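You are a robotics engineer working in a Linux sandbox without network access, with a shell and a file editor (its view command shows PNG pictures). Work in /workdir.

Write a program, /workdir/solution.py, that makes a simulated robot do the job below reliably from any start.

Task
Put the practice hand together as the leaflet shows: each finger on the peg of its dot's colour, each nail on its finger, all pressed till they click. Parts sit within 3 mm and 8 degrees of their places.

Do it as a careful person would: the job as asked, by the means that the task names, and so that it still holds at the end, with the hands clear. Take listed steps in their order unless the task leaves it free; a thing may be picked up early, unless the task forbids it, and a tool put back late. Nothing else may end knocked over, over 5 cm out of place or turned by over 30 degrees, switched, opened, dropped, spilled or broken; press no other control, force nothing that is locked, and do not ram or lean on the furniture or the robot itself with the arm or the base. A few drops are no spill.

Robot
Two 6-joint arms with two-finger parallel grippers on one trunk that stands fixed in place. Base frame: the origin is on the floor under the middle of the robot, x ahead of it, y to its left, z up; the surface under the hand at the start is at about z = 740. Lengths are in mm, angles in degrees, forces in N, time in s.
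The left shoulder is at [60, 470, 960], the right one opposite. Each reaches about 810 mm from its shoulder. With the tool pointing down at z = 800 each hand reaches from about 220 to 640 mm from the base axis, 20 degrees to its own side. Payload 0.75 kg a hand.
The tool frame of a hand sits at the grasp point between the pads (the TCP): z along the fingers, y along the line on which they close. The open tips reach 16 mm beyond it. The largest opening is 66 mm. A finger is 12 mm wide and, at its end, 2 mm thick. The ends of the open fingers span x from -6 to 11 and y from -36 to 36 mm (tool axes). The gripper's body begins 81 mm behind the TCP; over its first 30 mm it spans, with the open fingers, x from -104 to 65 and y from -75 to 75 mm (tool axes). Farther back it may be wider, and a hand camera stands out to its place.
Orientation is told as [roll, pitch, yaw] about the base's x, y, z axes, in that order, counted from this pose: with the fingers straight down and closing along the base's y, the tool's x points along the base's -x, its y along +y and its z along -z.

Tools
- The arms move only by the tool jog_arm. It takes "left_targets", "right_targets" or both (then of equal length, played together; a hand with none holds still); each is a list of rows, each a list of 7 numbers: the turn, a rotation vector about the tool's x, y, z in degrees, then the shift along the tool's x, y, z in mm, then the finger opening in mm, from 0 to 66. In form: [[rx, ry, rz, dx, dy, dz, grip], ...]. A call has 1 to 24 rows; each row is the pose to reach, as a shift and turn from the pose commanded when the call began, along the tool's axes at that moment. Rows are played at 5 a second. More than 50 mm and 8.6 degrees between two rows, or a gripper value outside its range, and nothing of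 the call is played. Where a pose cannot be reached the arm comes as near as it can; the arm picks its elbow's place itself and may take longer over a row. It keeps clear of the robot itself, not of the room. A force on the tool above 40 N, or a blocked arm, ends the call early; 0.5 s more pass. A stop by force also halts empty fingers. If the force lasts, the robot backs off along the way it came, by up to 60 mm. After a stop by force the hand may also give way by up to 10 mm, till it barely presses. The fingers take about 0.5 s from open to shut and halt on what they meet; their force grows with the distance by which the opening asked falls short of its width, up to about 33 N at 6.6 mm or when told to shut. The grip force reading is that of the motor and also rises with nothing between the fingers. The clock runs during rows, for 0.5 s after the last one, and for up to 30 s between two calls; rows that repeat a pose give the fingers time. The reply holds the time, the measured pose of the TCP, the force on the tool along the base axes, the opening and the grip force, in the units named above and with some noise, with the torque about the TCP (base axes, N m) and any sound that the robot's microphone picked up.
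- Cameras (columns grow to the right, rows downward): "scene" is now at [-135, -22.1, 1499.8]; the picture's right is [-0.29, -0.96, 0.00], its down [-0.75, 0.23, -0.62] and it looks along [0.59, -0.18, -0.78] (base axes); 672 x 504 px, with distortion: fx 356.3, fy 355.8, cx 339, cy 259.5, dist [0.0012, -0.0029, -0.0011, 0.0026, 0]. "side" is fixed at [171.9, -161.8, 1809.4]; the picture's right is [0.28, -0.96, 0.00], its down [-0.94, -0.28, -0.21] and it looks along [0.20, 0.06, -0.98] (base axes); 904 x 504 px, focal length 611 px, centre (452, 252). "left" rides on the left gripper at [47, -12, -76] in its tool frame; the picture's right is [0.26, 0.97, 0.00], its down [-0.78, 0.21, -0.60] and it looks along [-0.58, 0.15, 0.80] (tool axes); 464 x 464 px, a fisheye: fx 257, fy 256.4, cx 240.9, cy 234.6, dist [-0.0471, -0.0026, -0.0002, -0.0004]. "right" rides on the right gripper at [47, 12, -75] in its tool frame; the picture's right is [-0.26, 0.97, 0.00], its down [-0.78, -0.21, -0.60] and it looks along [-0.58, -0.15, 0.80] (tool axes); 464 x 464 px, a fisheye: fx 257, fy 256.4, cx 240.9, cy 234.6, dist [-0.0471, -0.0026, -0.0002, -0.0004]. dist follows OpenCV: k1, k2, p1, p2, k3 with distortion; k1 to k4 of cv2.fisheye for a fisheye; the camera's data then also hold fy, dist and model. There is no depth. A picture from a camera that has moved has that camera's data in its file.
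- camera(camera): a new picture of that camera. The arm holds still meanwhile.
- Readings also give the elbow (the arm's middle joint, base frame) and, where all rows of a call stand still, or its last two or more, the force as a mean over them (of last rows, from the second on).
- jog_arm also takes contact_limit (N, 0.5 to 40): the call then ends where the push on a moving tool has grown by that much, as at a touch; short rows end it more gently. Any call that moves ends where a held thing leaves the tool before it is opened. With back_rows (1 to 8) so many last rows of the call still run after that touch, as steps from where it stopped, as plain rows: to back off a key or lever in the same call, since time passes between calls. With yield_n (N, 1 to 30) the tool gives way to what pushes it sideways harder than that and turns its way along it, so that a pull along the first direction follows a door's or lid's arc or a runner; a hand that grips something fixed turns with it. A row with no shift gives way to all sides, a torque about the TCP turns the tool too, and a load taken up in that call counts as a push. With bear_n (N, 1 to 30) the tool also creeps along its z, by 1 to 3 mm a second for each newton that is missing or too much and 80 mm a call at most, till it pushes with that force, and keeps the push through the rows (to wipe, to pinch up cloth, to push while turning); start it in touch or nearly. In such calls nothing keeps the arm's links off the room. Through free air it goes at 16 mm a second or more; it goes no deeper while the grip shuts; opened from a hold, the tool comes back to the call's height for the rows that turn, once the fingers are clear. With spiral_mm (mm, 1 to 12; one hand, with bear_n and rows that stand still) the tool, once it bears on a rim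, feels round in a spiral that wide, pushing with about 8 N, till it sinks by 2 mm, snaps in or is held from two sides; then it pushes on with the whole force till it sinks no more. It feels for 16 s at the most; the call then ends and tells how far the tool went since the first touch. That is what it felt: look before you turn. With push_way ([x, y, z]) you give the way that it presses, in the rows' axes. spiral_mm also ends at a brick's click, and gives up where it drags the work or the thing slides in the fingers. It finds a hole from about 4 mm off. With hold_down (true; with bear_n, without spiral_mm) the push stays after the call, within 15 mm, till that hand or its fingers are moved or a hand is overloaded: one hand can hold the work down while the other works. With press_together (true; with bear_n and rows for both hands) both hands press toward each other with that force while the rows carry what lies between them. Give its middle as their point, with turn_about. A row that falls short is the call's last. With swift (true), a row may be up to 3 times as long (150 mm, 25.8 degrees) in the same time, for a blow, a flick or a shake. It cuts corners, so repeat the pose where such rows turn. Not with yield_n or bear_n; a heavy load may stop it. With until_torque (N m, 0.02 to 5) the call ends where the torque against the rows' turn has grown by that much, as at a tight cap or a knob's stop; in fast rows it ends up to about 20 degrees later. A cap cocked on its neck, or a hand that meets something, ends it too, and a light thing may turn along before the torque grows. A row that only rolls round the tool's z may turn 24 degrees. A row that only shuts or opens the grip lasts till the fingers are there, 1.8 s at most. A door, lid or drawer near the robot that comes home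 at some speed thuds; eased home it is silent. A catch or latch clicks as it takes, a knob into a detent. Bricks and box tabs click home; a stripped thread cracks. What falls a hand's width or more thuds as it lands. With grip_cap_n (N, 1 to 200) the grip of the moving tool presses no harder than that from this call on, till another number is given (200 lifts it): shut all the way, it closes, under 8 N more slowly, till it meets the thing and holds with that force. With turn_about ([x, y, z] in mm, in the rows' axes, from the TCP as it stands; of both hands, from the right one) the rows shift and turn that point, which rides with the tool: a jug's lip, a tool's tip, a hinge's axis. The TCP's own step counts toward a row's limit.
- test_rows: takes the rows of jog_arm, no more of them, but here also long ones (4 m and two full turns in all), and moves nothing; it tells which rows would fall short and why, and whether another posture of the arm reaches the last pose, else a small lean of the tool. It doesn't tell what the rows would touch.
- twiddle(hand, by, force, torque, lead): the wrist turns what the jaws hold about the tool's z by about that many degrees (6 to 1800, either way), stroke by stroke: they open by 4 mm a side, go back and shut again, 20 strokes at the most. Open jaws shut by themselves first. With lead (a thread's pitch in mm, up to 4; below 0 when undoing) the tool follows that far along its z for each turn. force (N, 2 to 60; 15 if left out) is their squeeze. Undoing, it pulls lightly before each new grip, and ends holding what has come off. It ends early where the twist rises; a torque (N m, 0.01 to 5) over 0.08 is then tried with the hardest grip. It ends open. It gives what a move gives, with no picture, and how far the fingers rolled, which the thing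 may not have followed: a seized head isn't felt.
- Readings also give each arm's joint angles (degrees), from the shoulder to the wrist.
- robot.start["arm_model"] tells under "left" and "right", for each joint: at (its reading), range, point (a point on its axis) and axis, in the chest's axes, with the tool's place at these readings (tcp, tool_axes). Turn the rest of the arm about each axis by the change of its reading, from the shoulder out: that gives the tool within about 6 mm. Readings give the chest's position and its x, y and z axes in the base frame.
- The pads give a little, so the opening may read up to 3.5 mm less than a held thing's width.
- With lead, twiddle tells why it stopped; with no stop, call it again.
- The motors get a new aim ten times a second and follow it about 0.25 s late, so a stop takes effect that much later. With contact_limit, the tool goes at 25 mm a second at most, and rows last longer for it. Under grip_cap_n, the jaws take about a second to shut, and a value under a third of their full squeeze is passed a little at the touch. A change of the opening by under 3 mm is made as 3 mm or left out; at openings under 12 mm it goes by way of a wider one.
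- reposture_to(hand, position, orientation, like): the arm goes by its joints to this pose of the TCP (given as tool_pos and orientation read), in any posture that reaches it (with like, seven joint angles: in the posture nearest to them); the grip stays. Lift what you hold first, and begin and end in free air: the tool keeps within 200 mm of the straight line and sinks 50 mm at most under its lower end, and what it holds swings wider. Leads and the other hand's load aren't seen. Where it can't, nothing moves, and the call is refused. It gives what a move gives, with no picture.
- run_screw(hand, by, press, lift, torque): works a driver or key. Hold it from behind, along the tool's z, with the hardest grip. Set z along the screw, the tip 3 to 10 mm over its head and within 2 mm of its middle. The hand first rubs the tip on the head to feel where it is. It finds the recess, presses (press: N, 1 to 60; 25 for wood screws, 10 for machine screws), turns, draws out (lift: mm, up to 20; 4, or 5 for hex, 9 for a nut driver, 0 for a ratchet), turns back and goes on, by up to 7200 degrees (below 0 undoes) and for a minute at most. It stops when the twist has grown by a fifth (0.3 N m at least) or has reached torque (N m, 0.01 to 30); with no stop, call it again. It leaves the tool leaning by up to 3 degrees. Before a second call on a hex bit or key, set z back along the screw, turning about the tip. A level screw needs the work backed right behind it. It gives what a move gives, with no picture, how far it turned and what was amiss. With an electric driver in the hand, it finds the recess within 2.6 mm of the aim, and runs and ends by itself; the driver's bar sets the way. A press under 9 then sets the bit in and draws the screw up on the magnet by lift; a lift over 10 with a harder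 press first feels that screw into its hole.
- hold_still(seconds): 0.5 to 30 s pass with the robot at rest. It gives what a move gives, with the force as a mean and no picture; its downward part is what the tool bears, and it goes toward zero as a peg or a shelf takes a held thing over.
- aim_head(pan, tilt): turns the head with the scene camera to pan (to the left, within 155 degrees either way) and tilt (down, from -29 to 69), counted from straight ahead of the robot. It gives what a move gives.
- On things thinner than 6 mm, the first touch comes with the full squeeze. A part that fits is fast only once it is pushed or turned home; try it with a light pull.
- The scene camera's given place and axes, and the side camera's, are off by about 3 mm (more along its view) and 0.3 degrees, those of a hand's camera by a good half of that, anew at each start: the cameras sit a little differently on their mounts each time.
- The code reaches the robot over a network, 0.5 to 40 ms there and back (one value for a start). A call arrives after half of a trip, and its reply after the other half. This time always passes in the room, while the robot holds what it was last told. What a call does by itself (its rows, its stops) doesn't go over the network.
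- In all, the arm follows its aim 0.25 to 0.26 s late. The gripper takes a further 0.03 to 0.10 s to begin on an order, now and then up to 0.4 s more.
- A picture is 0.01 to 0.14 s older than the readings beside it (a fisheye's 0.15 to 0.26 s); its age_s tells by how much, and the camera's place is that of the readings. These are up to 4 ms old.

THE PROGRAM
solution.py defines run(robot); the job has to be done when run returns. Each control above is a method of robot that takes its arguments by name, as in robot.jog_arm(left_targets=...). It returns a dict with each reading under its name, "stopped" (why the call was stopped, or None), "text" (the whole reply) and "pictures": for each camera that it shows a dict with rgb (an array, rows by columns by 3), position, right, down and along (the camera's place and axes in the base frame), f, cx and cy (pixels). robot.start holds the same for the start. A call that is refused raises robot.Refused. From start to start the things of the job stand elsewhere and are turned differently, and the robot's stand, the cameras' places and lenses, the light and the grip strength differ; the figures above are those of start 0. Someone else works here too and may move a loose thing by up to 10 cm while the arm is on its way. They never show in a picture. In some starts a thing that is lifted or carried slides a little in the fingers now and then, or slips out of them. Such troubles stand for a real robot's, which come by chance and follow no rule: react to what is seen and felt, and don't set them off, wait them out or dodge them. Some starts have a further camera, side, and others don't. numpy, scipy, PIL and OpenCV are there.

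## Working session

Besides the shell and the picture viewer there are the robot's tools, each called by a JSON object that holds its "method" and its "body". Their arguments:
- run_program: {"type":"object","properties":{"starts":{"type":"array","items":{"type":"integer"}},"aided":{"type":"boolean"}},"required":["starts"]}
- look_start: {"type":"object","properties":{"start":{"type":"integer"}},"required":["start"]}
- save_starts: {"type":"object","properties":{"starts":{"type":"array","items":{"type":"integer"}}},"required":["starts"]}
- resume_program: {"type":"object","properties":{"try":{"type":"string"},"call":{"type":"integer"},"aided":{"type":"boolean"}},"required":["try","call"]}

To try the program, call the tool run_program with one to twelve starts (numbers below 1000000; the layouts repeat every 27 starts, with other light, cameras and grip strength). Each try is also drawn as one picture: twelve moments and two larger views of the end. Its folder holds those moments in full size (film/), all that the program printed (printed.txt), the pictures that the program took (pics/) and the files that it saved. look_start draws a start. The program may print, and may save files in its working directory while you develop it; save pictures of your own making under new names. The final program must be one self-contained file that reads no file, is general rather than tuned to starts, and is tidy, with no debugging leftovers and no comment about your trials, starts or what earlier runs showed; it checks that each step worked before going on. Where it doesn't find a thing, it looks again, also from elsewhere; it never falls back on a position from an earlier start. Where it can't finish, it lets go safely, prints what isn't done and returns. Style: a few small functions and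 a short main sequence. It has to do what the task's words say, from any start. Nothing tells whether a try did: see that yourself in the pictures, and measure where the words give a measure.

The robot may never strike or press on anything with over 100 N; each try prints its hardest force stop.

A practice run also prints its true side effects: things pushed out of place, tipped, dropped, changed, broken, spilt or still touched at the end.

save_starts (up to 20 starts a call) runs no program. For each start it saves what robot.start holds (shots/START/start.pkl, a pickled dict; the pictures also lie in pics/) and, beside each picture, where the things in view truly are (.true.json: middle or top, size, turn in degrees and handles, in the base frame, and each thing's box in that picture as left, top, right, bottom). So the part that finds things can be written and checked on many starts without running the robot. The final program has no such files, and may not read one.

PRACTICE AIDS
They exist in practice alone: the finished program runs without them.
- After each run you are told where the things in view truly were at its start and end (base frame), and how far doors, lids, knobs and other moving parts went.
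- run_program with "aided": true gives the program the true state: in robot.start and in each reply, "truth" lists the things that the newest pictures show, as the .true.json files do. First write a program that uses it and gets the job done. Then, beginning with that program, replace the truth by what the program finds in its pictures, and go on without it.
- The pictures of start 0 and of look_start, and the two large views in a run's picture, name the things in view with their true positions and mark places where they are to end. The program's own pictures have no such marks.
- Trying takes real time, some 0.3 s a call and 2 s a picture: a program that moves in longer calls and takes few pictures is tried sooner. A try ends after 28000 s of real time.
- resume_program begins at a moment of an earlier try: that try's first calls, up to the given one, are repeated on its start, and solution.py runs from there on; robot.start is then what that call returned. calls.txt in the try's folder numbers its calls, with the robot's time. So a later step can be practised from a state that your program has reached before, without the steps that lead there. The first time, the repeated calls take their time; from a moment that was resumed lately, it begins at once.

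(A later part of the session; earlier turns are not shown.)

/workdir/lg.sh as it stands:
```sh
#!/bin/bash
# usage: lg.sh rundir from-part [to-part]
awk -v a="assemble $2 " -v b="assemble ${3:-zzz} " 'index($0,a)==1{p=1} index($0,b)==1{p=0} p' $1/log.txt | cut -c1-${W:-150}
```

```bash
cd /workdir; for s in 0 43 5; do echo == $s; ./lg.sh runs/025_start$s thumb white | grep -E 'assemble|lowered|heard|stopped|check_in_place [a-z]+ [0-9]' | cut -c1-130; done
```

```text
== 0
assemble thumb call 2 clock 0.0 real 1
   lowered [-0.73  0.2   2.35  0.19  0.04 -0.2 ] F [1.6 1.7 2.8] hold [-27.13  -0.15  19.68   1.41   0.99   0.49] stretch 545
       press [-14.11   0.79  14.71] F [-4.1 -2.8 25.7] w 0.0 ['heard: snap']
   [21] check_in_place thumb 0.94 n121 [-0.08  0.09  0.77 -0.3   0.87 -0.85]
assemble index call 95 clock 167.5 real 135
   lowered [ 0.01 -0.03  1.33 -0.32 -0.01  0.23] F [-1.5 -0.5  0.2] hold [-24.63  -0.1   21.65   0.56   1.91   0.24] stretch 474
       press [-15.51  -1.06  14.82] F [-1.4 -0.7 34.9] w 0.0 ['heard: snap']
   [32] check_in_place index 0.94 n139 [-0.12  0.05  0.    0.07  0.64 -0.13]
assemble middle call 165 clock 303.0 real 237
   lowered [-0.03  0.45  1.25  0.02 -0.39  0.4 ] F [ 0.6 -0.1 -1.7] hold [-24.81   0.06  19.98  -0.27   0.95   0.19] stretch 451
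       press [-14.32   0.15  15.32] F [ 2.2  1.4 29.9] w 0.0 ['heard: snap']
   [43] check_in_place middle 0.94 n158 [ 0.39  0.42 -0.17  0.29  0.52  0.44]
assemble ring call 232 clock 433.2 real 331
   lowered [ 1.15  0.4   0.27  0.27  0.1  -0.67] F [-0.8  0.1 -0.7] hold [-24.15  -0.31  19.81   0.45   0.32   0.34] stretch 438
       press [-14.21   0.18  15.18] F [ 0.5  0.5 29. ] w 0.0 ['heard: snap']
   [54] check_in_place ring 0.94 n147 [ 1.34  0.43 -0.86 -0.06 -0.15 -0.47]
assemble little call 299 clock 564.5 real 427
   lowered [ 1.04 -0.23  1.17  0.04 -0.26 -0.15] F [3.  1.8 3.8] hold [-25.63  -0.96  15.6    1.14  -8.39   1.7 ] stretch 463
       press [-13.44   0.35  15.34] F [-1.5 -2.2 16.7] w 0.0 ['heard: snap']
   [68] check_in_place little 0.91 n124 [0.16 0.41 0.91 0.49 0.47 0.08]
== 43
assemble thumb call 2 clock 0.0 real 1
   lowered [-0.81  0.45  1.95  0.1  -0.03  0.27] F [-1.9 -0.6  1.8] hold [-24.37   0.09  20.13   0.55   1.79   0.46] stretch 445
       press [-12.02  -0.    14.88] F [ 2.7  1.  22.5] w 0.0 ['heard: snap']
   [17] check_in_place thumb 0.92 n122 [ 0.02  0.3   0.8   0.11  0.63 -0.24]
assemble index call 79 clock 135.1 real 121
   lowered [-0.06  0.2   1.17 -0.09 -0.06  0.08] F [-0.9 -1.1  0.2] hold [-25.72   0.06  19.14   0.61   1.01   0.03] stretch 372
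       press [-14.3   -1.42  15.24] F [ 3.  -0.8 30.5] w 0.0 ['heard: snap']
   [32] check_in_place index 0.96 n137 [-0.06  0.21  0.12  0.06  0.64 -0.64]
assemble middle call 155 clock 273.8 real 232
   lowered [ 0.54  0.24  0.65  0.05 -0.02  0.21] F [ 1.8 -0.3  2.2] hold [-24.01   0.47  21.65  -0.69   1.24  -0.47] stretch 354
       press [-14.06  -1.24  15.5 ] F [ 0.2 -1.3 16. ] w 0.0 ['heard: snap']
   [46] check_in_place middle 0.95 n155 [ 0.33  0.27 -0.35  0.51  0.38  0.35]
assemble ring call 239 clock 429.3 real 352
   lowered [ 0.88  0.53  0.96  0.18 -0.34 -0.11] F [ 1.8  0.9 -1.4] hold [-24.43  -0.12  19.73   0.06  -1.02   0.17] stretch 347
       press [-14.39  -0.39  15.06] F [ 0.2 -0.5 26. ] w 0.0 ['heard: snap']
   [58] check_in_place ring 0.93 n145 [ 1.29  0.37 -1.05  0.13 -0.24  0.11]
assemble little call 317 clock 578.4 real 466
   lowered [-0.19  0.47  1.94  0.03 -0.14 -0.08] F [0.9 0.  2.9] hold [-24.71  -0.03  17.68   0.26  -5.56   0.55] stretch 362
       press [-15.36   1.11  15.58] F [ 2.5  1.1 14.5] w 0.0 ['heard: snap']
   [67] check_in_place little 0.94 n122 [-0.03  0.66  0.72  0.48  0.53  0.38]
== 5
assemble thumb call 2 clock 0.0 real 1
   lowered [-0.53  0.2   2.18 -0.01 -0.04  0.31] F [-2.2 -1.4 -0.4] hold [-24.1    0.11  20.67  -0.15   1.86   0.64] stretch 490
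       press [-14.36  -0.11  14.21] F [ 3.4  2.4 27.2] w 0.0 ['heard: snap']
   [22] check_in_place thumb 0.78 n128 [-0.17  0.38  0.9   0.12  0.91  0.69]
assemble index call 104 clock 181.4 real 141
   lowered [ 0.32  0.25  1.24  0.03 -0.12 -0.  ] F [1.6 0.3 0.9] hold [-23.9    0.07  21.    -0.48   1.64   0.43] stretch 416
       press [-14.55  -0.6   14.91] F [ 2.8  0.1 25.7] w 0.0 ['heard: snap']
   [35] check_in_place index 0.90 n145 [ 0.01  0.25  0.25  0.19  0.32 -0.12]
assemble middle call 185 clock 335.6 real 266
   lowered [ 0.34  0.12  0.89  0.14 -0.24  0.29] F [0.3 1.1 0. ] hold [-25.11   0.47  18.32  -0.31   1.52  -0.49] stretch 394
       press [-13.9   -0.23  15.09] F [-0.2 -0.8 22.4] w 0.0 ['heard: snap']
   [44] check_in_place middle 0.92 n160 [ 0.34  0.62 -0.18  0.52  0.39  0.69]
assemble ring call 241 clock 437.7 real 350
   lowered [ 1.24  1.36  0.19 -0.1  -0.28  0.05] F [ 0.9 -0.7 -1.9] hold [-24.22   0.12  19.29   0.15   1.01  -0.27] stretch 386
       press [-14.67   0.7   15.1 ] F [ 2.3  0.4 22.6] w 0.0 ['heard: snap']
   [55] check_in_place ring 0.93 n151 [ 1.27  0.58 -0.82  0.04 -0.18 -0.29]
assemble little call 307 clock 566.8 real 447
   lowered [ 0.42  0.03  1.6  -0.09  0.05  0.34] F [-1.2 -1.2  3.3] hold [-25.24   0.06  17.58   0.51  -4.09   0.17] stretch 405
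       press [-13.42  -0.22  15.45] F [-1.   0.3 17.7] w 0.0 ['heard: snap']
   [64] check_in_place little 0.91 n128 [ 0.05  0.44  0.66  0.31  0.55 -0.03]
```

```bash
cd /workdir && ls && cat build.sh && wc -l a_geo.py b_see.py c_arm.py d_find.py e_bench.py f_job.py dev.py && cat a_geo.py
```

```text
a_geo.py
b_see.py
ba_base.pkl
ba_base2.pkl
ba_base2_par.pkl
ba_fin.pkl
ba_fin_par.pkl
ba_jaw.pkl
ba_jaw2.pkl
ba_nail.pkl
ba_nail_par.pkl
build.sh
c_arm.py
cam.py
d_find.py
dev.py
e_bench.py
f_job.py
fit.py
kin.py
lg.sh
lib0.py
model.py
old
ov.py
pics
runs
sheet.py
shots
solution.py
start0
t1.py
t2.py
t3.py
t4.py
t5.py
t6.py
t7.py
t8.py
view
vis.py
x1.py
x2.py
x3.py
x4.py
x5.py
x6.py
x7.py
x8.py
#!/bin/bash
cat a_geo.py b_see.py c_arm.py d_find.py e_bench.py f_job.py "$@" > solution.py
python3 -c "import solution"
  212 a_geo.py
  159 b_see.py
  167 c_arm.py
   56 d_find.py
  135 e_bench.py
  244 f_job.py
  104 dev.py
 1077 total
"""Put the practice hand together: five fingers on their pegs, then five nails.

Poses are 4 x 4 matrices, lengths mm, angles degrees. Things are found by
fitting their outlines to the hand cameras' pictures.
"""
import itertools

import cv2
import numpy as np
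from numpy.linalg import inv, norm
from scipy.optimize import least_squares
from scipy.spatial.transform import Rotation

TABLE = 740.0
PLATE = 14.0
KB, KF = .991, 1.015
PAD_X, TIP_Z = 3.3, 16.3
DOWN = np.diag([-1.0, 1.0, -1.0, 1.0])


class Trouble(Exception):
    """A step did not work."""


# ---------------------------------------------------------------- geometry

def twist(x=0, y=0, z=0, rx=0, ry=0, rz=0):
    pose = np.eye(4)
    pose[:3, :3] = cv2.Rodrigues(np.radians([rx, ry, rz]))[0]
    pose[:3, 3] = x, y, z
    return pose


def untwist(pose):
    return np.r_[pose[:3, 3], Rotation.from_matrix(pose[:3, :3]).as_rotvec(degrees=True)]


def place(pose, points):
    return np.asarray(points, float) @ pose[:3, :3].T + pose[:3, 3]


def frame(axes, origin):
    pose = np.eye(4)
    u, _, v = np.linalg.svd(np.array(axes, float).T)
    pose[:3, :3], pose[:3, 3] = u @ v, origin
    return pose


def level(pose):
    return twist(*pose[:3, 3], rz=heading(pose))


def unit(v):
    return v / np.maximum(norm(v, axis=-1, keepdims=True), 1e-12)


def heading(pose):
    return np.degrees(np.arctan2(pose[1, 0], pose[0, 0]))


def wrap(angle):
    return (angle + 180) % 360 - 180


# ------------------------------------------------------------------ shapes

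GREY, SKIN = np.ones(3) / 3, np.array([1, 0, -1.0])

# each of red, green and blue over their mean
COLOURS = {"white": (1.03, 1, .97), "yellow": (1.55, 1.22, .22), "green": (.62, 1.53, .85), "blue": (.5, .85, 1.65),
           "orange": (1.85, .82, .33), "pink": (1.35, .7, .95), "red": (1.88, .51, .61), "teal": (.39, 1.28, 1.33),
           "purple": (.95, .5, 1.55), "skin": (1.3, .95, .74), "shade": (1.51, .92, .57)}
# length, half widths (root, nail bed, tip), peg on the plate (x, y, turn), peg colour, dot colour
FINGERS = {
    "thumb": (62, (9.99, 9.19, 8.78), (23.85, 68.17, -58), GREY, (-.7, 0, 1), "white"),
    "index": (76, (8.72, 7.92, 7.32), (-30.32, 29.60, -20), (.5, .5, -1), (0, .7, -1), "yellow"),
    "middle": (88, (8.75, 7.98, 7.40), (-36.04, 2.61, -4), (-.7, 1, -.3), (-1, .6, 0), "green"),
    "ring": (82, (8.64, 7.95, 7.34), (-34.15, -24.92, 12), (-1, 0, 1), (-1, 0, .7), "blue"),
    "little": (66, (7.67, 7.02, 6.24), (-24.62, -50.84, 28), (1, -.4, -.6), (.7, -.6, -.6), "orange"),
}
# its finger, half width, colour
NAILS = {
    "white": ("middle", 8.04, 2 * GREY),
    "pink": ("index", 7.99, (1, -1, 0)),
    "red": ("thumb", 9.39, (1, -.7, -.5)),
    "teal": ("little", 6.78, (-1, .5, .5)),
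    "purple": ("ring", 7.66, (.2, -1, .7)),
}
ROOT_TO_PEG, TIP_TO_SLOT, BED, PEG_HEIGHT = 13.0, 11.66, 11.33, 7.2


class Piece:
    """A convex body. Its edge is sought where `colour` falls off; it hides pieces of no higher layer."""

    def __init__(self, corners, colour=None, layer=1.0):
        self.corners = np.vstack(corners).astype(float)
        self.colour = None if colour is None else np.array(colour, np.float32)
        self.layer = layer

    def moved(self, pose, lift=0):
        return Piece([place(pose, self.corners)], self.colour, self.layer + lift)


def at_height(outline, z):
    return np.c_[outline, np.full(len(outline), z)]


def across(x, section):
    return np.c_[np.zeros(len(section)) + x, section]


def oblong(a, b, z, radius=0):
    t = np.linspace(0, np.pi / 2, 6 if radius else 1)
    corner = np.c_[a - radius + radius * np.cos(t), b - radius + radius * np.sin(t)]
    return at_height(np.vstack([corner * s for s in itertools.product((1, -1), repeat=2)]), z)


def oval(a, b, power=2):
    t = np.arange(32) * np.pi / 16
    circle = np.c_[np.cos(t), np.sin(t)]
    return np.sign(circle) * np.abs(circle) ** (2 / power) * (a, b)


def peg_pose(name):
    x, y, turn = FINGERS[name][2]
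    return twist(x, y, rz=turn)


def base_shape():
    """Origin: the middle of the plate's top; x towards the wrist."""
    palm = []
    for x, y, z, a, b, skew, bow in [
            (-19.2, -6.5, 7.8, 39.1, 5.1, 1.1, 9.8), (-9.8, -8.7, 8.0, 42.1, 13.5, 2.5, 2.6),
            (-7.8, -8.9, 8.1, 42.4, 17.2, 2.6, 3.6), (16.0, -8.2, 8.9, 44.7, 19.7, -1.0, -2.1),
            (40.4, -8.1, 10.1, 43.8, 21.1, 0.0, -4.9), (67.1, -6.7, 12.0, 39.5, 21.2, -1.5, -2.5),
            (91.1, -4.1, 14.1, 28.1, 20.4, 1.0, -0.3)]:
        u, v = oval(1, b, 3.36).T
        palm.append(np.c_[x - skew * u + bow * u * u, y + a * u, np.maximum(z + v, 0)])
    wrist = oval(29.0, 19.2, 2.62) + (-4.2, 17.5)
    stump = [place(twist(x, y, z, rz=turn), across(0, oval(a, b, 3.53))) for x, y, z, a, b, turn in
             [(32.9, 53.5, 8.8, 10.5, 8.3, -58), (52.7, 19.3, 13.8, 21.9, 11.2, -46.3)]]
    pegs = [Piece([oblong(10.7, 2.64, 0), oblong(10.7, 2.64, PEG_HEIGHT)], FINGERS[n][3]).moved(peg_pose(n))
            for n in FINGERS]
    return moved([Piece([oblong(125, 125, 0, 17.8), oblong(125, 125, -12, 17.8)], -GREY, 0),
            Piece(palm, SKIN), Piece(stump, SKIN), Piece([across(75, wrist), across(116, wrist)], SKIN),
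            Piece([across(116, wrist * 1.04), across(124, wrist * 1.04)])] + pegs, np.diag([KB, KB, KB, 1]))


def finger_shape(name):
    """Origin: under the root; the tip lies towards -x."""
    length, (root, bed, tip), _, _, dot, _ = FINGERS[name]
    t = np.linspace(-np.pi / 2, np.pi / 2, 13)

    def ring(x, a, height, inset=0):
        return across(x, oval(a - inset, height / 2 - inset, 3.36) + (0, height / 2))

    def plan(k, z):
        end = np.c_[-length + tip * (.954 - (k - .046) * np.cos(t)), tip * k * np.sin(t)]
        return at_height(np.vstack([end, [(22 - length, bed * k), (22 - length, -bed * k)]]), z)

    return moved([Piece([ring(0, root, 16.73, 1.53), ring(-1.5, root, 16.73), ring(20 - length, bed, 15.21)], SKIN),
            Piece([plan(.6, 0), plan(.9, 1.5), plan(1, 5), plan(1, BED - 1.44), plan(.915, BED)], SKIN),
            Piece([at_height(oval(4, 4) - (11.53, 0), 16.94)], dot, 1.5),
            Piece([oblong(3.49, 1.63, BED) + (TIP_TO_SLOT - length, 0, 0)], -GREY, 1.5)], np.diag([KF, KF, KF, 1]))


def nail_shape(name):
    """Origin: on the underside at the tab; x towards the finger's root."""
    _, half, colour = NAILS[name]
    shell = []
    for x, w, h in [(-19.3, .145, 2.19), (-18.5, .352, 3.35), (-16.2, .627, 4.19), (-11.7, .889, 4.17),
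                    (-5.7, .997, 4.07), (.35, 1, 3.95), (5.35, .888, 3.48), (7.35, .676, 3.23), (8.15, .455, 1.96)]:
        shell += [across(x, oval(w * half, h - 1.54, 1.86)[:17] + (0, 1.54)), [(x, w * half, 0), (x, -w * half, 0)]]
    return [Piece(shell, colour)]


def jaw_shape(width, colour=None):
    """Both jaws, in the tool frame."""
    jaw = np.array([(-1.8, 0, 16.3), (8.4, .1, 16.3), (0, 2, 16.3), (8, 2.6, 16.3), (16.7, 10.3, -19),
                    (17.8, 23.8, -32.8), (-26.9, 7.1, -52.6), (1.4, 50.6, -60.7), (29.2, 23.1, -48.9),
                    (16.3, 44.6, -49.3), (-12.4, 8.4, -76.9), (1.6, 30.7, -77.1), (16.1, 38.4, -64.5),
                    (15.9, 10.4, -33.1)]) + (0, width / 2, 0)
    return [Piece([part * (1, side, 1)], colour, 9) for side in (1, -1) for part in (jaw[:8], jaw[6:])]


def moved(shape, pose, lift=0):
    return [piece.moved(pose, lift) for piece in shape]


def holder_shape(slot, name):
    """The strip with its posts, and one nail on it. Origin: on the middle post."""
    post = Piece([oblong(6, 4, -19), oblong(6, 4, 0)], None, .5)
    others = [Piece([nail_shape("red")[0].corners]).moved(other) for other in POSTS if other is not slot]
    return ([Piece([oblong(23.7, 104.8, -19)], GREY, 0)] + [post.moved(pose) for pose in POSTS] + others
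            + moved(nail_shape(name), slot))


def seat_on_base(name):
    if name in NAILS:
        finger = NAILS[name][0]
        return seat_on_base(finger) @ twist((TIP_TO_SLOT - FINGERS[finger][0]) * KF + .6, 0, BED * KF - .2)
    peg = peg_pose(name)
    peg[:3, 3] *= KB
    return peg @ (twist(14.9, -.4, 1.8, rz=-.2) if name == "thumb" else twist(14.9, -.05, 1.4, rz=-.1))


BASE = base_shape()
SHAPES = {**{name: finger_shape(name) for name in FINGERS}, **{name: nail_shape(name) for name in NAILS}}
SEATS = {name: seat_on_base(name) for name in SHAPES}
POSTS = [twist(y=y) for y in range(-80, 81, 40)]
```

```bash
cd /workdir && cat b_see.py c_arm.py
```

```text
# ------------------------------------------------------------------ seeing

def rim(points):
    """The points of a convex body that make up its outline, in order."""
    rays = unit(points)
    axis = unit(rays.mean(0))
    for _ in range(20):
        widest = rays[(rays @ axis).argmin()]
        if widest @ axis > .1:
            break
        axis = unit(axis + .2 * widest)
    side = unit(np.cross(axis, (.3, .5, .1)))
    flat = points @ np.array([side, np.cross(axis, side)]).T / np.maximum(points @ axis, 1e-3)[:, None]
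    return points[cv2.convexHull(flat.astype(np.float32), returnPoints=False)[:, 0]]


def cone(outline):
    """Inward normals of the planes through the camera and an outline's sides."""
    normals = unit(np.cross(outline, np.roll(outline, -1, 0)))
    return normals * np.sign((normals @ outline.mean(0)).sum())


class View:
    """A picture, the pose of its camera, and what is known to stand in its way."""

    def __init__(self, picture):
        self.pose = frame([picture[k] for k in ("right", "down", "along")], picture["position"])
        self.focal = np.array([picture["f"], picture.get("fy", picture["f"])])
        self.centre = np.array([picture["cx"], picture["cy"]])
        self.dist = np.array(picture.get("dist", np.zeros(5)), float)
        self.fisheye = picture.get("model") == "fisheye"
        self.hiding = []
        image = picture["rgb"].astype(np.float32)
        some = image[::4, ::4].reshape(-1, 3)
        light = some.mean(1)
        grey = some[(light > 45) & (light < 220) & (np.ptp(some, axis=1) < .25 * light)]
        self.image = image / np.median(grey / grey.mean(1, keepdims=True), 0) if len(grey) > 50 else image

    def project(self, points):
        """Pixels of points given in the camera's frame."""
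        k = self.dist
        if self.fisheye:
            r = norm(points[..., :2], axis=-1, keepdims=True) + 1e-12
            t = np.arctan2(r, points[..., 2:])
            flat = points[..., :2] / r * t * np.polyval([*k[3::-1], 1], t * t)
        else:
            flat = points[..., :2] / points[..., 2:]
            r = (flat * flat).sum(-1, keepdims=True)
            flat = flat * (np.polyval([k[4], k[1], k[0], 1], r) + 2 * flat @ k[[3, 2], None]) + r * k[[3, 2]]
        return flat * self.focal + self.centre

    def pixels(self, points):
        return self.project(place(inv(self.pose), points))

    def look_up(self, pixels, image=None):
        image = self.image if image is None else image
        return cv2.remap(image, pixels.astype(np.float32), None, cv2.INTER_LINEAR)

    def colours(self, point):
        """How far the colour at a point is from each of those that are known."""
        rgb = np.median(self.look_up(self.pixels(point + at_height(oval(1.5, 1.5), 0))[None])[0], 0) + 1
        return {name: norm(rgb / rgb.mean() - colour) for name, colour in COLOURS.items()}

    def shows(self, colour, point):
        distances = self.colours(point)
        return min(distances, key=distances.get) == colour

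    def in_sight(self, points, pixels):
        size = self.image.shape[1::-1]
        ahead = unit(points)[..., 2] > (.5 if self.fisheye else .1)
        return ahead & (pixels > 4).all(-1) & (pixels < np.subtract(size, 5)).all(-1)

    def outline(self, shape, pose, gap=3.0):
        """Unhidden points on a shape's outline: own coordinates, pixels, outward normals, colours."""
        camera = inv(self.pose)
        pieces = moved(shape, camera @ pose) + moved(self.hiding, camera)
        rims = [rim(piece.corners) for piece in pieces]
        cones = [cone(corners) for corners in rims]
        found = [(np.zeros((0, 3)), np.zeros((0, 2)), np.zeros((0, 2)), np.zeros((0, 3)))]
        for k, piece in enumerate(shape):
            if piece.colour is None:
                continue
            a, b = rims[k], np.roll(rims[k], -1, 0)
            arcs = np.arccos(np.clip((unit(a) * unit(b)).sum(1), -1, 1))
            ends = np.cumsum(arcs)
            count = max(8, int(ends[-1] * self.focal[0] / gap))
            along = (np.arange(count) + .5) * ends[-1] / count
            side = np.searchsorted(ends, along)
            left = ends[side] - along
            near_a = np.sin(left) / norm(a[side], axis=1)
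            near_b = np.sin(arcs[side] - left) / norm(b[side], axis=1)
            points = a[side] + (near_b / (near_a + near_b))[:, None] * (b - a)[side]
            rays, inward = unit(points), cones[k][side]
            pixels = self.project(points)
            normals = unit(self.project(rays + 1e-3 * np.cross(inward, rays)) - pixels)[:, ::-1] * (1, -1)
            normals *= np.sign(((self.project(rays - 1e-3 * inward) - pixels) * normals).sum(1))[:, None]
            seen = self.in_sight(points, pixels)
            for m, other in enumerate(pieces):
                if m != k and other.layer >= piece.layer:
                    seen &= (rays @ cones[m].T).min(1) < -(4 if other.layer > 8 else 2) / self.focal[0]
            found.append((place(inv(camera @ pose), points[seen]), pixels[seen], normals[seen],
                          np.tile(piece.colour, (seen.sum(), 1))))
        return [np.vstack(column) for column in zip(*found)]

    def edges(self, pixels, normals, colours, reach):
        """How far out along each normal the nearest clear edge lies, and whether there is one."""
        steps = np.arange(-reach - 1, reach + 1.01, .5)
        line = pixels[:, None] + steps[:, None] * normals[:, None]
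        sideways = normals[:, None, ::-1] * (-1, 1)
        value = (sum(self.look_up(line + k * sideways) for k in (-1, 0, 1)) * colours[:, None]).sum(2) / 3
        fall, steps = (value[:, :-4] + value[:, 1:-3] - value[:, 3:-1] - value[:, 4:]) / 3, steps[2:-2]
        rows = np.arange(len(fall))
        best = np.clip((fall * np.exp(-.5 * (steps / reach) ** 2)).argmax(1), 1, len(steps) - 2)
        for _ in range(2):
            best = np.clip(best + fall[rows[:, None], best[:, None] + (-1, 0, 1)].argmax(1) - 1, 1, len(steps) - 2)
        before, peak, after = (fall[rows, best + k] for k in (-1, 0, 1))
        finer = np.clip(.5 * (before - after) / np.minimum(before - 2 * peak + after, -1e-6), -1, 1)
        return steps[best] + .5 * finer, (peak >= np.maximum(before, after)) & (peak > 5)

    def fit(self, shape, guess, doubt, reaches=(6, 4, 3, 2, 2)):
        """The pose that lays a shape's outline on the picture, and the share of the outline that agrees."""
        pose, camera, firmness = guess, inv(self.pose), np.diag(1 / np.square(doubt))
        nudges = [twist(*row) for row in np.eye(6) * .01]
        for reach in reaches:
            points, pixels, normals, colours = self.outline(shape, pose)
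            if len(points) < 12:
                return guess, 0.0
            offsets, clear = self.edges(pixels, normals, colours, reach)

            def misses(trial):
                return (((self.project(place(camera @ trial, points)) - pixels) * normals).sum(1) - offsets)[clear]

            for round_ in range(4):
                miss = misses(pose)
                slope = np.array([misses(pose @ nudge) - miss for nudge in nudges]) / .01
                weighted = slope / (1 + (miss / max(.4, reach / (3 + 2 * round_))) ** 2)
                pull = weighted @ miss + firmness @ untwist(inv(guess) @ pose)
                pose = pose @ twist(*-np.linalg.solve(weighted @ slope.T + firmness, pull))
        return pose, (np.abs(misses(pose)) < 1).sum() / len(points)

    def search(self, shape, guess, span, turns=(0,), step=1.5):
        """The best of a grid of level poses round a guess."""
        grid = np.arange(-span, span + .1, step)
        shifts = at_height(np.array(list(itertools.product(grid, grid))), 0)
        soft = cv2.GaussianBlur(self.image, (0, 0), 1.5)
        middle = np.vstack([piece.corners for piece in shape]).mean(0)
        best = (-np.inf, guess)
        for turn in turns:
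            pose = guess @ twist(*middle, rz=turn) @ twist(*-middle)
            points, _, normals, colours = self.outline(shape, pose, 7)
            if len(points):
                pixels = self.pixels(place(pose, points + shifts[:, None]))
                fall = self.look_up(pixels - 2.5 * normals, soft) - self.look_up(pixels + 2.5 * normals, soft)
                score = np.clip((fall * colours).sum(2), -10, 25).sum(1) / (len(points) + 10)
                if score.max() > best[0]:
                    best = score.max(), pose @ twist(*shifts[score.argmax()])
        return best[1]


# ------------------------------------------------------------------ moving

class Arm:
    """One arm: its kinematics, the errors of its joint readings and the slack of its joints."""

    JOINTS = [0, 1, 3, 4, 5, 6]
    STIFFNESS = np.array([260, 260, 315, 85, 85, 85]) * 1000 * np.radians(1) ** 2

    def __init__(self, robot, name):
        self.robot, self.name = robot, name
        start, model = robot.start, robot.start["arm_model"][name]
        chest = frame(start["chest axes"], start["chest position"])
        self.zero = np.array(model["at"])[self.JOINTS]
        self.limits = np.array(model["range"])[self.JOINTS].T
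        self.points = place(chest, model["point"])[self.JOINTS]
        self.axes = unit(np.array(model["axis"])[self.JOINTS] @ chest[:3, :3].T)
        self.home = chest @ frame(model["tool_axes"], model["tcp"])
        self.shoulder = self.points[1]
        self.clicks = 0
        self.read(start)
        self.aim, self.grip = self.q, 66.0
        self.mount = inv(self.forward(self.q)) @ View(start["pictures"][name]).pose
        self.offset, self.lead = np.zeros(6), np.array([0, -.5, 0, 0, 0, 0])
        self.slack = np.array([.1, .85, .25, .2, .1, .1])
        self.hold, self.calibrated = None, False

    def forward(self, q, slopes=False):
        pose, points, axes = np.eye(4), [], []
        for point, axis, angle in zip(self.points, self.axes, q - self.zero):
            points.append(place(pose, point))
            axes.append(pose[:3, :3] @ axis)
            turn = twist(*point, *axis * angle)
            turn[:3, 3] = place(turn, -point)
            pose = pose @ turn
        pose = pose @ self.home
        if slopes:
            return pose, np.c_[np.radians(np.cross(axes, pose[:3, 3] - points)), axes].T
        return pose

    def solve(self, goal, q=None):
        """Joint angles for a pose; without a first guess, those of the elbow-up posture."""
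        if q is None:
            wrist = place(goal, (0, 0, -200)) - self.shoulder
            bearing = np.degrees(np.arctan2(wrist[1], wrist[0])) * self.axes[0, 2]
            q = np.array([bearing, 20, 80, 0, 80, wrap(bearing - heading(goal @ DOWN) * self.axes[0, 2])])
        scale = np.array([1, 1, 1, 3.5, 3.5, 3.5])
        for _ in range(40):
            pose, slope = self.forward(q, True)
            error = np.r_[goal[:3, 3] - pose[:3, 3], untwist(goal @ inv(pose))[3:]] * scale
            if norm(error) < 1e-3:
                break
            slope = slope * scale[:, None]
            step = np.linalg.solve(slope.T @ slope + 1e-3 * np.eye(6), slope.T @ error)
            q = q + step * min(1, 20 / np.abs(step).max())
        return q

    def read(self, reply):
        self.reply = reply
        pose = twist(*reply[self.name + "_tool_pos"])
        pose[:3, :3] = Rotation.from_euler("xyz", reply[self.name + "_orientation"], degrees=True).as_matrix()
        self.q = self.solve(pose @ DOWN, np.array(reply[self.name + "_joint angles"])[self.JOINTS])
        self.width = reply[self.name + "_gripper_width"]
        self.force = np.array(reply[self.name + "_force"])
        self.clicks += "snap" in reply["text"]

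    @property
    def pose(self):
        return self.forward(self.q + self.offset)

    def play(self, aims, rest=1, **options):
        """Send the motors through these joint angles, the tool going straight from one to the next."""
        path, last = [], self.aim
        for aim in aims:
            a, b = self.forward(last)[:3, 3], self.forward(aim)[:3, 3]
            turn = max(norm(self.forward(q, True)[1][3:] @ (aim - last)) for q in np.linspace(last, aim, 3))
            count = int(max(norm(b - a) / 46, turn / 8)) + 1
            for share in np.arange(1, count + 1) / count:
                path.append(self.forward(last + (aim - last) * share))
                path[-1][:3, 3] = a + (b - a) * share
            last = aim
        path += path[-1:] * rest
        origin = self.forward(self.aim)
        for first in range(0, len(path), 24):
            rows = [[*np.roll(untwist(inv(origin) @ pose), 3).tolist(), float(self.grip)]
                    for pose in path[first:first + 24]]
            self.read(self.robot.jog_arm(**{self.name + "_targets": rows}, **options))
            if self.reply["stopped"]:
                self.aim = self.q
                return False
            origin = path[first:first + 24][-1]
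        self.aim = last
        return True

    def stretch(self, pose):
        return norm(place(pose, (0, 0, -200)) - self.shoulder)

    def reaches(self, pose, stretch=585):
        """Whether a pose lies comfortably inside the arm's range."""
        if not 200 < self.stretch(pose) < stretch:
            return False
        q = self.solve(pose)
        return (norm(untwist(inv(pose) @ self.forward(q))) < .1 and q[4] > 20 and abs(q[3]) < 70
                and (np.abs(q - self.limits) > (5, 3, 5, 10, 10, 15)).all() and (q == q.clip(*self.limits)).all())

    def drawn_in(self, pose):
        """A pose, brought nearer to the shoulder if it is out of reach."""
        out = place(pose, (0, 0, -200)) - self.shoulder
        excess = max(0, norm(out[:2]) - np.sqrt(585 ** 2 - out[2] ** 2))
        return twist(*-unit(out[:2]) * excess) @ pose

    def joints_for(self, goal):
        near = norm(untwist(inv(self.pose) @ goal)[3:]) < 20 and norm(self.pose[:3, 3] - goal[:3, 3]) < 100
        q = self.solve(goal, self.q + self.offset if near else None)
        if norm(untwist(inv(goal) @ self.forward(q))) > .1 or q[2] < 8:
            raise Trouble("a pose is out of reach")
        return q - self.offset

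    def move(self, goal, pace=99.0, last=1.0, via=()):
        """Go straight to a pose, taking up the joints' slack first; pace and last step in degrees a row."""
        stations = [self.q] + [self.joints_for(pose) for pose in via]
        start, q = stations[-1], self.joints_for(goal)
        way = np.clip((q - start) / .1, -1, 1)
        lead = self.lead + way * self.slack
        aims = [station + self.lead for station in stations[1:] for _ in range(2)]
        aims += list(np.linspace(self.aim, start + lead, 4 if pace < 2 else 2)[1:])
        total = left = np.abs(q - start).max() + 1e-6
        while left > 0:
            left = max(0, left - min(pace, max(last, .45 * left)))
            aims.append(q + lead - (q - start) * left / total)
        if not self.play(aims):
            raise Trouble("the %s arm met something" % self.name)
        short = np.clip(q - self.q, -.6, .6) * (np.abs(q - start) > .1)
        self.lead = np.clip(self.lead + .35 * short, -2, 2)
        self.slack = np.clip(self.slack + .2 * way * short, .05, (.4, 1.5, .7, .4, .4, .4))

    def creep(self, goal, within=.5, point=(0, 0, TIP_Z)):
        """Move slowly, again and again, till a point of the tool is where it should be."""
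        for _ in range(5):
            miss = place(self.pose, point) - place(goal, point)
            if norm(miss * (1, 1, .6)) < within and norm(untwist(inv(goal) @ self.pose)[3:]) < 1:
                break
            self.move(goal, .6, .12)

    def bearing(self, force):
        """The turn of each motor's aim that adds a force along the base axes."""
        return self.forward(self.q, True)[1][:3].T @ force / self.STIFFNESS

    def press(self, forces):
        """Push straight down, harder and harder, till something clicks."""
        start, clicks = self.aim, self.clicks
        for force in forces:
            steady = self.play([start + self.bearing((0, 0, less - force)) for less in (3, 0)], 2)
            if self.clicks > clicks or not steady:
                break
        self.play([self.q + self.lead], 1)

    def open(self, width, **options):
        self.grip = width
        self.play([self.aim], 3, **options)

    def look(self):
        view = View(self.robot.camera(camera=self.name)["pictures"][self.name])
        view.pose = self.pose @ self.mount
        view.hiding = moved(jaw_shape(self.width), self.pose)
        return view
```

```bash
cd /workdir && cat d_find.py e_bench.py
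```

```text
# ----------------------------------------------------------------- finding

STEP = 2.0
GRID = np.stack(np.meshgrid(np.arange(180, 860, STEP), np.arange(-900, 480, STEP), indexing="ij"), -1)


def flatten(view):
    """A picture laid flat on the table."""
    points = place(inv(view.pose), np.dstack([GRID, np.full(GRID.shape[:2], TABLE + 9)]))
    pixels = view.project(points)
    return view.look_up(pixels) * view.in_sight(points, pixels)[..., None]


def patches(mask):
    mask = cv2.morphologyEx(mask.astype(np.uint8), cv2.MORPH_CLOSE, np.ones((3, 3)))
    rims = cv2.findContours(mask, cv2.RETR_EXTERNAL, cv2.CHAIN_APPROX_NONE)[0]
    return [GRID[c[:, 0, 1], c[:, 0, 0]].astype(np.float32) for c in rims if len(c) > 12]


def skin_patches(flat):
    """The pose of the middle, and the length, of each patch of skin that is a finger's size."""
    red, green, blue = flat.transpose(2, 0, 1)
    found = []
    for patch in patches((red - blue > .22 * flat.mean(2) + 6) & (green > blue)):
        middle, (a, b), turn = cv2.minAreaRect(patch)
        if 22 < max(a, b) < 115 and 9 < min(a, b) < 42:
            found.append((twist(*middle, TABLE, rz=turn + 90 * (b > a)), max(a, b)))
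    return found


def rectangle(light, depth, width):
    """Where a map best steps up into a rectangle on all four sides: the step, and the pose."""
    best = (-np.inf, None)
    a, b = round(depth / STEP / 2), round(width / STEP / 2)
    for turn in range(-60, 61, 3):
        warp = cv2.getRotationMatrix2D(np.array(light.shape[::-1]) / 2, -turn, 1) + [[0, 0, 0], [0, 0, 150]]
        turned = cv2.warpAffine(light, warp, (light.shape[1], light.shape[0] + 300), borderMode=cv2.BORDER_REPLICATE)
        bands = (cv2.blur(turned, (2 * b - 5, 3)), a, 0), (cv2.blur(turned, (3, 2 * a - 5)), b, 1)
        steps = np.min([np.roll(band, side * (half - 3), axis) - np.roll(band, side * (half + 3), axis)
                        for band, half, axis in bands for side in (1, -1)], 0)
        _, step, _, cell = cv2.minMaxLoc(steps)
        if step > best[0]:
            cell = cv2.invertAffineTransform(warp) @ (*cell, 1)
            best = step, twist(*GRID[0, 0] + cell[::-1] * STEP, TABLE, rz=turn)
    return best


def leaflet_foot(light):
    """The middle of the standing leaflet's front edge; x points behind it."""
    for patch in sorted(patches((light > 1.3) & (GRID[..., 0] > 450)), key=cv2.contourArea)[::-1]:
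        left, right = (patch[(patch @ (-1.5, side)).argmax()] for side in (1, -1))
        if 350 < norm(left - right) < 480:
            return twist(*(left + right) / 2, TABLE, rz=np.degrees(np.arctan2(*(left - right) * (-1, 1))))
    return None


# --------------------------------------------------------------- the bench

CRUISE = TABLE + 85
PLATFORM = (twist(0, 0, 700), (188, 700, 139))
GRIPPER = np.array([(x, side * y, z) for side in (1, -1) for x, y, z in
                    [(-104, 45, -85), (-40, 75, -85), (40, 75, -85), (65, 45, -85), (60, 24, -66), (-104, 45, -150)]])


class Bench:
    """The two arms, and what is known of the things on the table."""

    def __init__(self, robot):
        self.robot = robot
        self.right, self.left = Arm(robot, "right"), Arm(robot, "left")
        self.base = self.holder = self.leaflet = self.overview = None
        self.loose, self.last_seen, self.mounted, self.surveys = [], {}, [], 0
        for arm in (self.right, self.left):
            view = arm.look()
            view.hiding = []
            tool, share = view.fit(jaw_shape(arm.width, -GREY), arm.pose, (2, 2, 2, .1, .1, .1), (14, 10, 6, 3, 2))
            if share > .5:
                arm.mount = inv(tool) @ view.pose

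    def survey(self):
        """Find everything roughly with the head's camera, the arms out of its way."""
        self.park(self.left)
        self.park(self.right)
        for pan, tilt in ((-15, 52), (-30, 46), (0, 58)):
            self.robot.aim_head(pan=pan, tilt=tilt)
            view = self.overview = View(self.robot.camera(camera="scene")["pictures"]["scene"])
            flat = flatten(view)
            flat /= np.median(flat[30:210, 200:550].mean(2))
            self.leaflet = leaflet_foot(flat.mean(2))
            flat[self.depth_behind_leaflet(GRID) > 0] = 1
            self.loose = skin_patches(flat * 100)
            step, pose = rectangle(np.clip(2 * flat.max(2) - flat.min(2), .6, 1.6), 52, 210)
            self.holder = pose @ twist(z=29) if step > .12 else None
            pose = rectangle(-np.clip(flat.mean(2), .4, .9), 250, 250)[1]
            pose, share = view.fit(self.hand(), pose @ twist(z=PLATE), (6, 6, .1, .1, .1, 3), (3, 2, 2))
            if share > .6:
                self.base = level(pose)
                return
        raise Trouble("the hand's base is not to be seen")

    def depth_behind_leaflet(self, points):
        if self.leaflet is None:
            return np.full(points.shape[:-1], -np.inf)
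        local = (points[..., :2] - self.leaflet[:2, 3]) @ self.leaflet[:2, :2]
        return np.where(np.abs(local[..., 1]) < 300 + local[..., 0].clip(0), local[..., 0], -np.inf)

    def hand(self):
        """The shape of the base with the parts that are on it by now."""
        return BASE + [piece for name in self.mounted for piece in moved(SHAPES[name], SEATS[name], 1 + (name in NAILS))]

    def free(self, points, but=None, margin=0):
        """Whether these points keep out of everything but the finger that lies at a given pose."""
        boxes = [PLATFORM, (self.base @ twist(z=-6), (130, 130, 10)), (self.base @ twist(50, 8), (82, 70, 46))]
        boxes += [(self.base @ SEATS[name] @ twist(-FINGERS[name][0] / 2), (50, 14, 26))
                  for name in self.mounted if name in FINGERS]
        boxes += [(middle, (length / 2 + 4, 15, 22)) for middle, length in self.loose
                  if but is None or norm(middle[:2, 3] - but[:2, 3]) > 30]
        if self.holder is not None:
            boxes.append((self.holder, (32, 112, 29)))
        if self.leaflet is not None:
            boxes.append((self.leaflet @ twist(ry=20) @ twist(90, 0, 130), (104, 226, 170)))
        return points[:, 2].min() > TABLE and not any(
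            (np.abs(place(inv(pose), points)) < np.add(half, (margin, margin, 0))).all(1).any() for pose, half in boxes)

    def fits(self, tool, opening, but=None, margin=0):
        """Whether the gripper has room at a pose."""
        points = np.vstack([piece.corners for piece in jaw_shape(opening)] + [GRIPPER])
        body = place(tool, GRIPPER)
        return body[:, 2].min() > TABLE + 10 and self.free(place(tool, points), but, margin)

    def aloft(self, arm, pose):
        """A pose near this one where the hand has room to turn, whatever it holds."""
        pose = twist(z=max(0, CRUISE - pose[2, 3])) @ pose
        if pose[2, 3] < 900:
            pose[0, 3] = max(pose[0, 3], 262)
        depth = self.depth_behind_leaflet(pose[:3, 3])
        if depth > -80:
            pose[:3, 3] -= self.leaflet[:3, 0] * (depth + 80)
        return arm.drawn_in(pose)

    def travel(self, arm, goal):
        ends = [(pose, self.aloft(arm, pose)) for pose in (arm.pose, goal)]
        arm.move(goal, last=2, via=[above for pose, above in ends if norm(above - pose) > 3])

    def park(self, arm):
        spot = twist(230, arm.shoulder[1] * 1.55, 1040) @ DOWN
        if norm(arm.pose[:3, 3] - spot[:3, 3]) > 40:
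            self.travel(arm, spot)

    def use(self, arm):
        """Get an arm ready for work, the other one out of its way."""
        self.park(self.left if arm is self.right else self.right)
        if not arm.calibrated:
            self.calibrate(arm)
        return arm

    def lookout(self, arm, target, height=120, swing=0, back=80):
        """A pose in reach from which the hand camera sees a point on the table."""
        spot = target[:2] - twist(rz=swing)[:2, :2] @ unit(target[:2] - arm.shoulder[:2]) * back
        spot = self.aloft(arm, twist(*spot, TABLE + height) @ DOWN)[:3, 3]
        return twist(*spot, rz=np.degrees(np.arctan2(*(target[:2] - spot[:2])[::-1]))) @ DOWN

    def calibrate(self, arm):
        """Find the errors of an arm's joint readings by looking at the base from several sides."""
        seen, prior = [], np.r_[np.zeros(6), self.base[:2, 3], heading(self.base)]

        def base_of(x):
            return twist(*x[6:8], TABLE + PLATE, rz=x[8])

        def misfit(x):
            misses = [untwist(inv(base_of(x)) @ arm.forward(q + x[:6]) @ arm.mount @ base) for q, base in seen]
            return np.r_[(x - prior) / (1, 1, 1, 4, 4, 4, 4, 4, 1), np.ravel(misses / np.repeat([.5, .15], 3))]

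        x = prior
        for height, swing, lean in ((130, -25, twist()), (90, 15, twist(rz=15)), (90, -80, twist(rz=-15)),
                                    (90, -25, twist(ry=12))):
            self.travel(arm, arm.drawn_in(self.lookout(arm, self.base[:3, 3], height, swing, 65) @ lean))
            view = arm.look()
            guess = view.search(self.hand(), base_of(x), 12 if seen else 39, (-8, -4, 0, 4, 8), 3)
            found, share = view.fit(self.hand(), guess, (10, 10, 10, 4, 4, 6), (14, 10, 8, 5, 3, 2, 2))
            if share < .65:
                raise Trouble("the base is not where it was")
            seen.append((arm.q, inv(view.pose) @ found))
            best = least_squares(misfit, x, loss="soft_l1")
            x = best.x
            arm.offset = x[:6]
        if np.abs(best.fun[9:]).max() > 8:
            raise Trouble("the views of the base do not agree")
        arm.calibrated, self.base = True, base_of(x)
```

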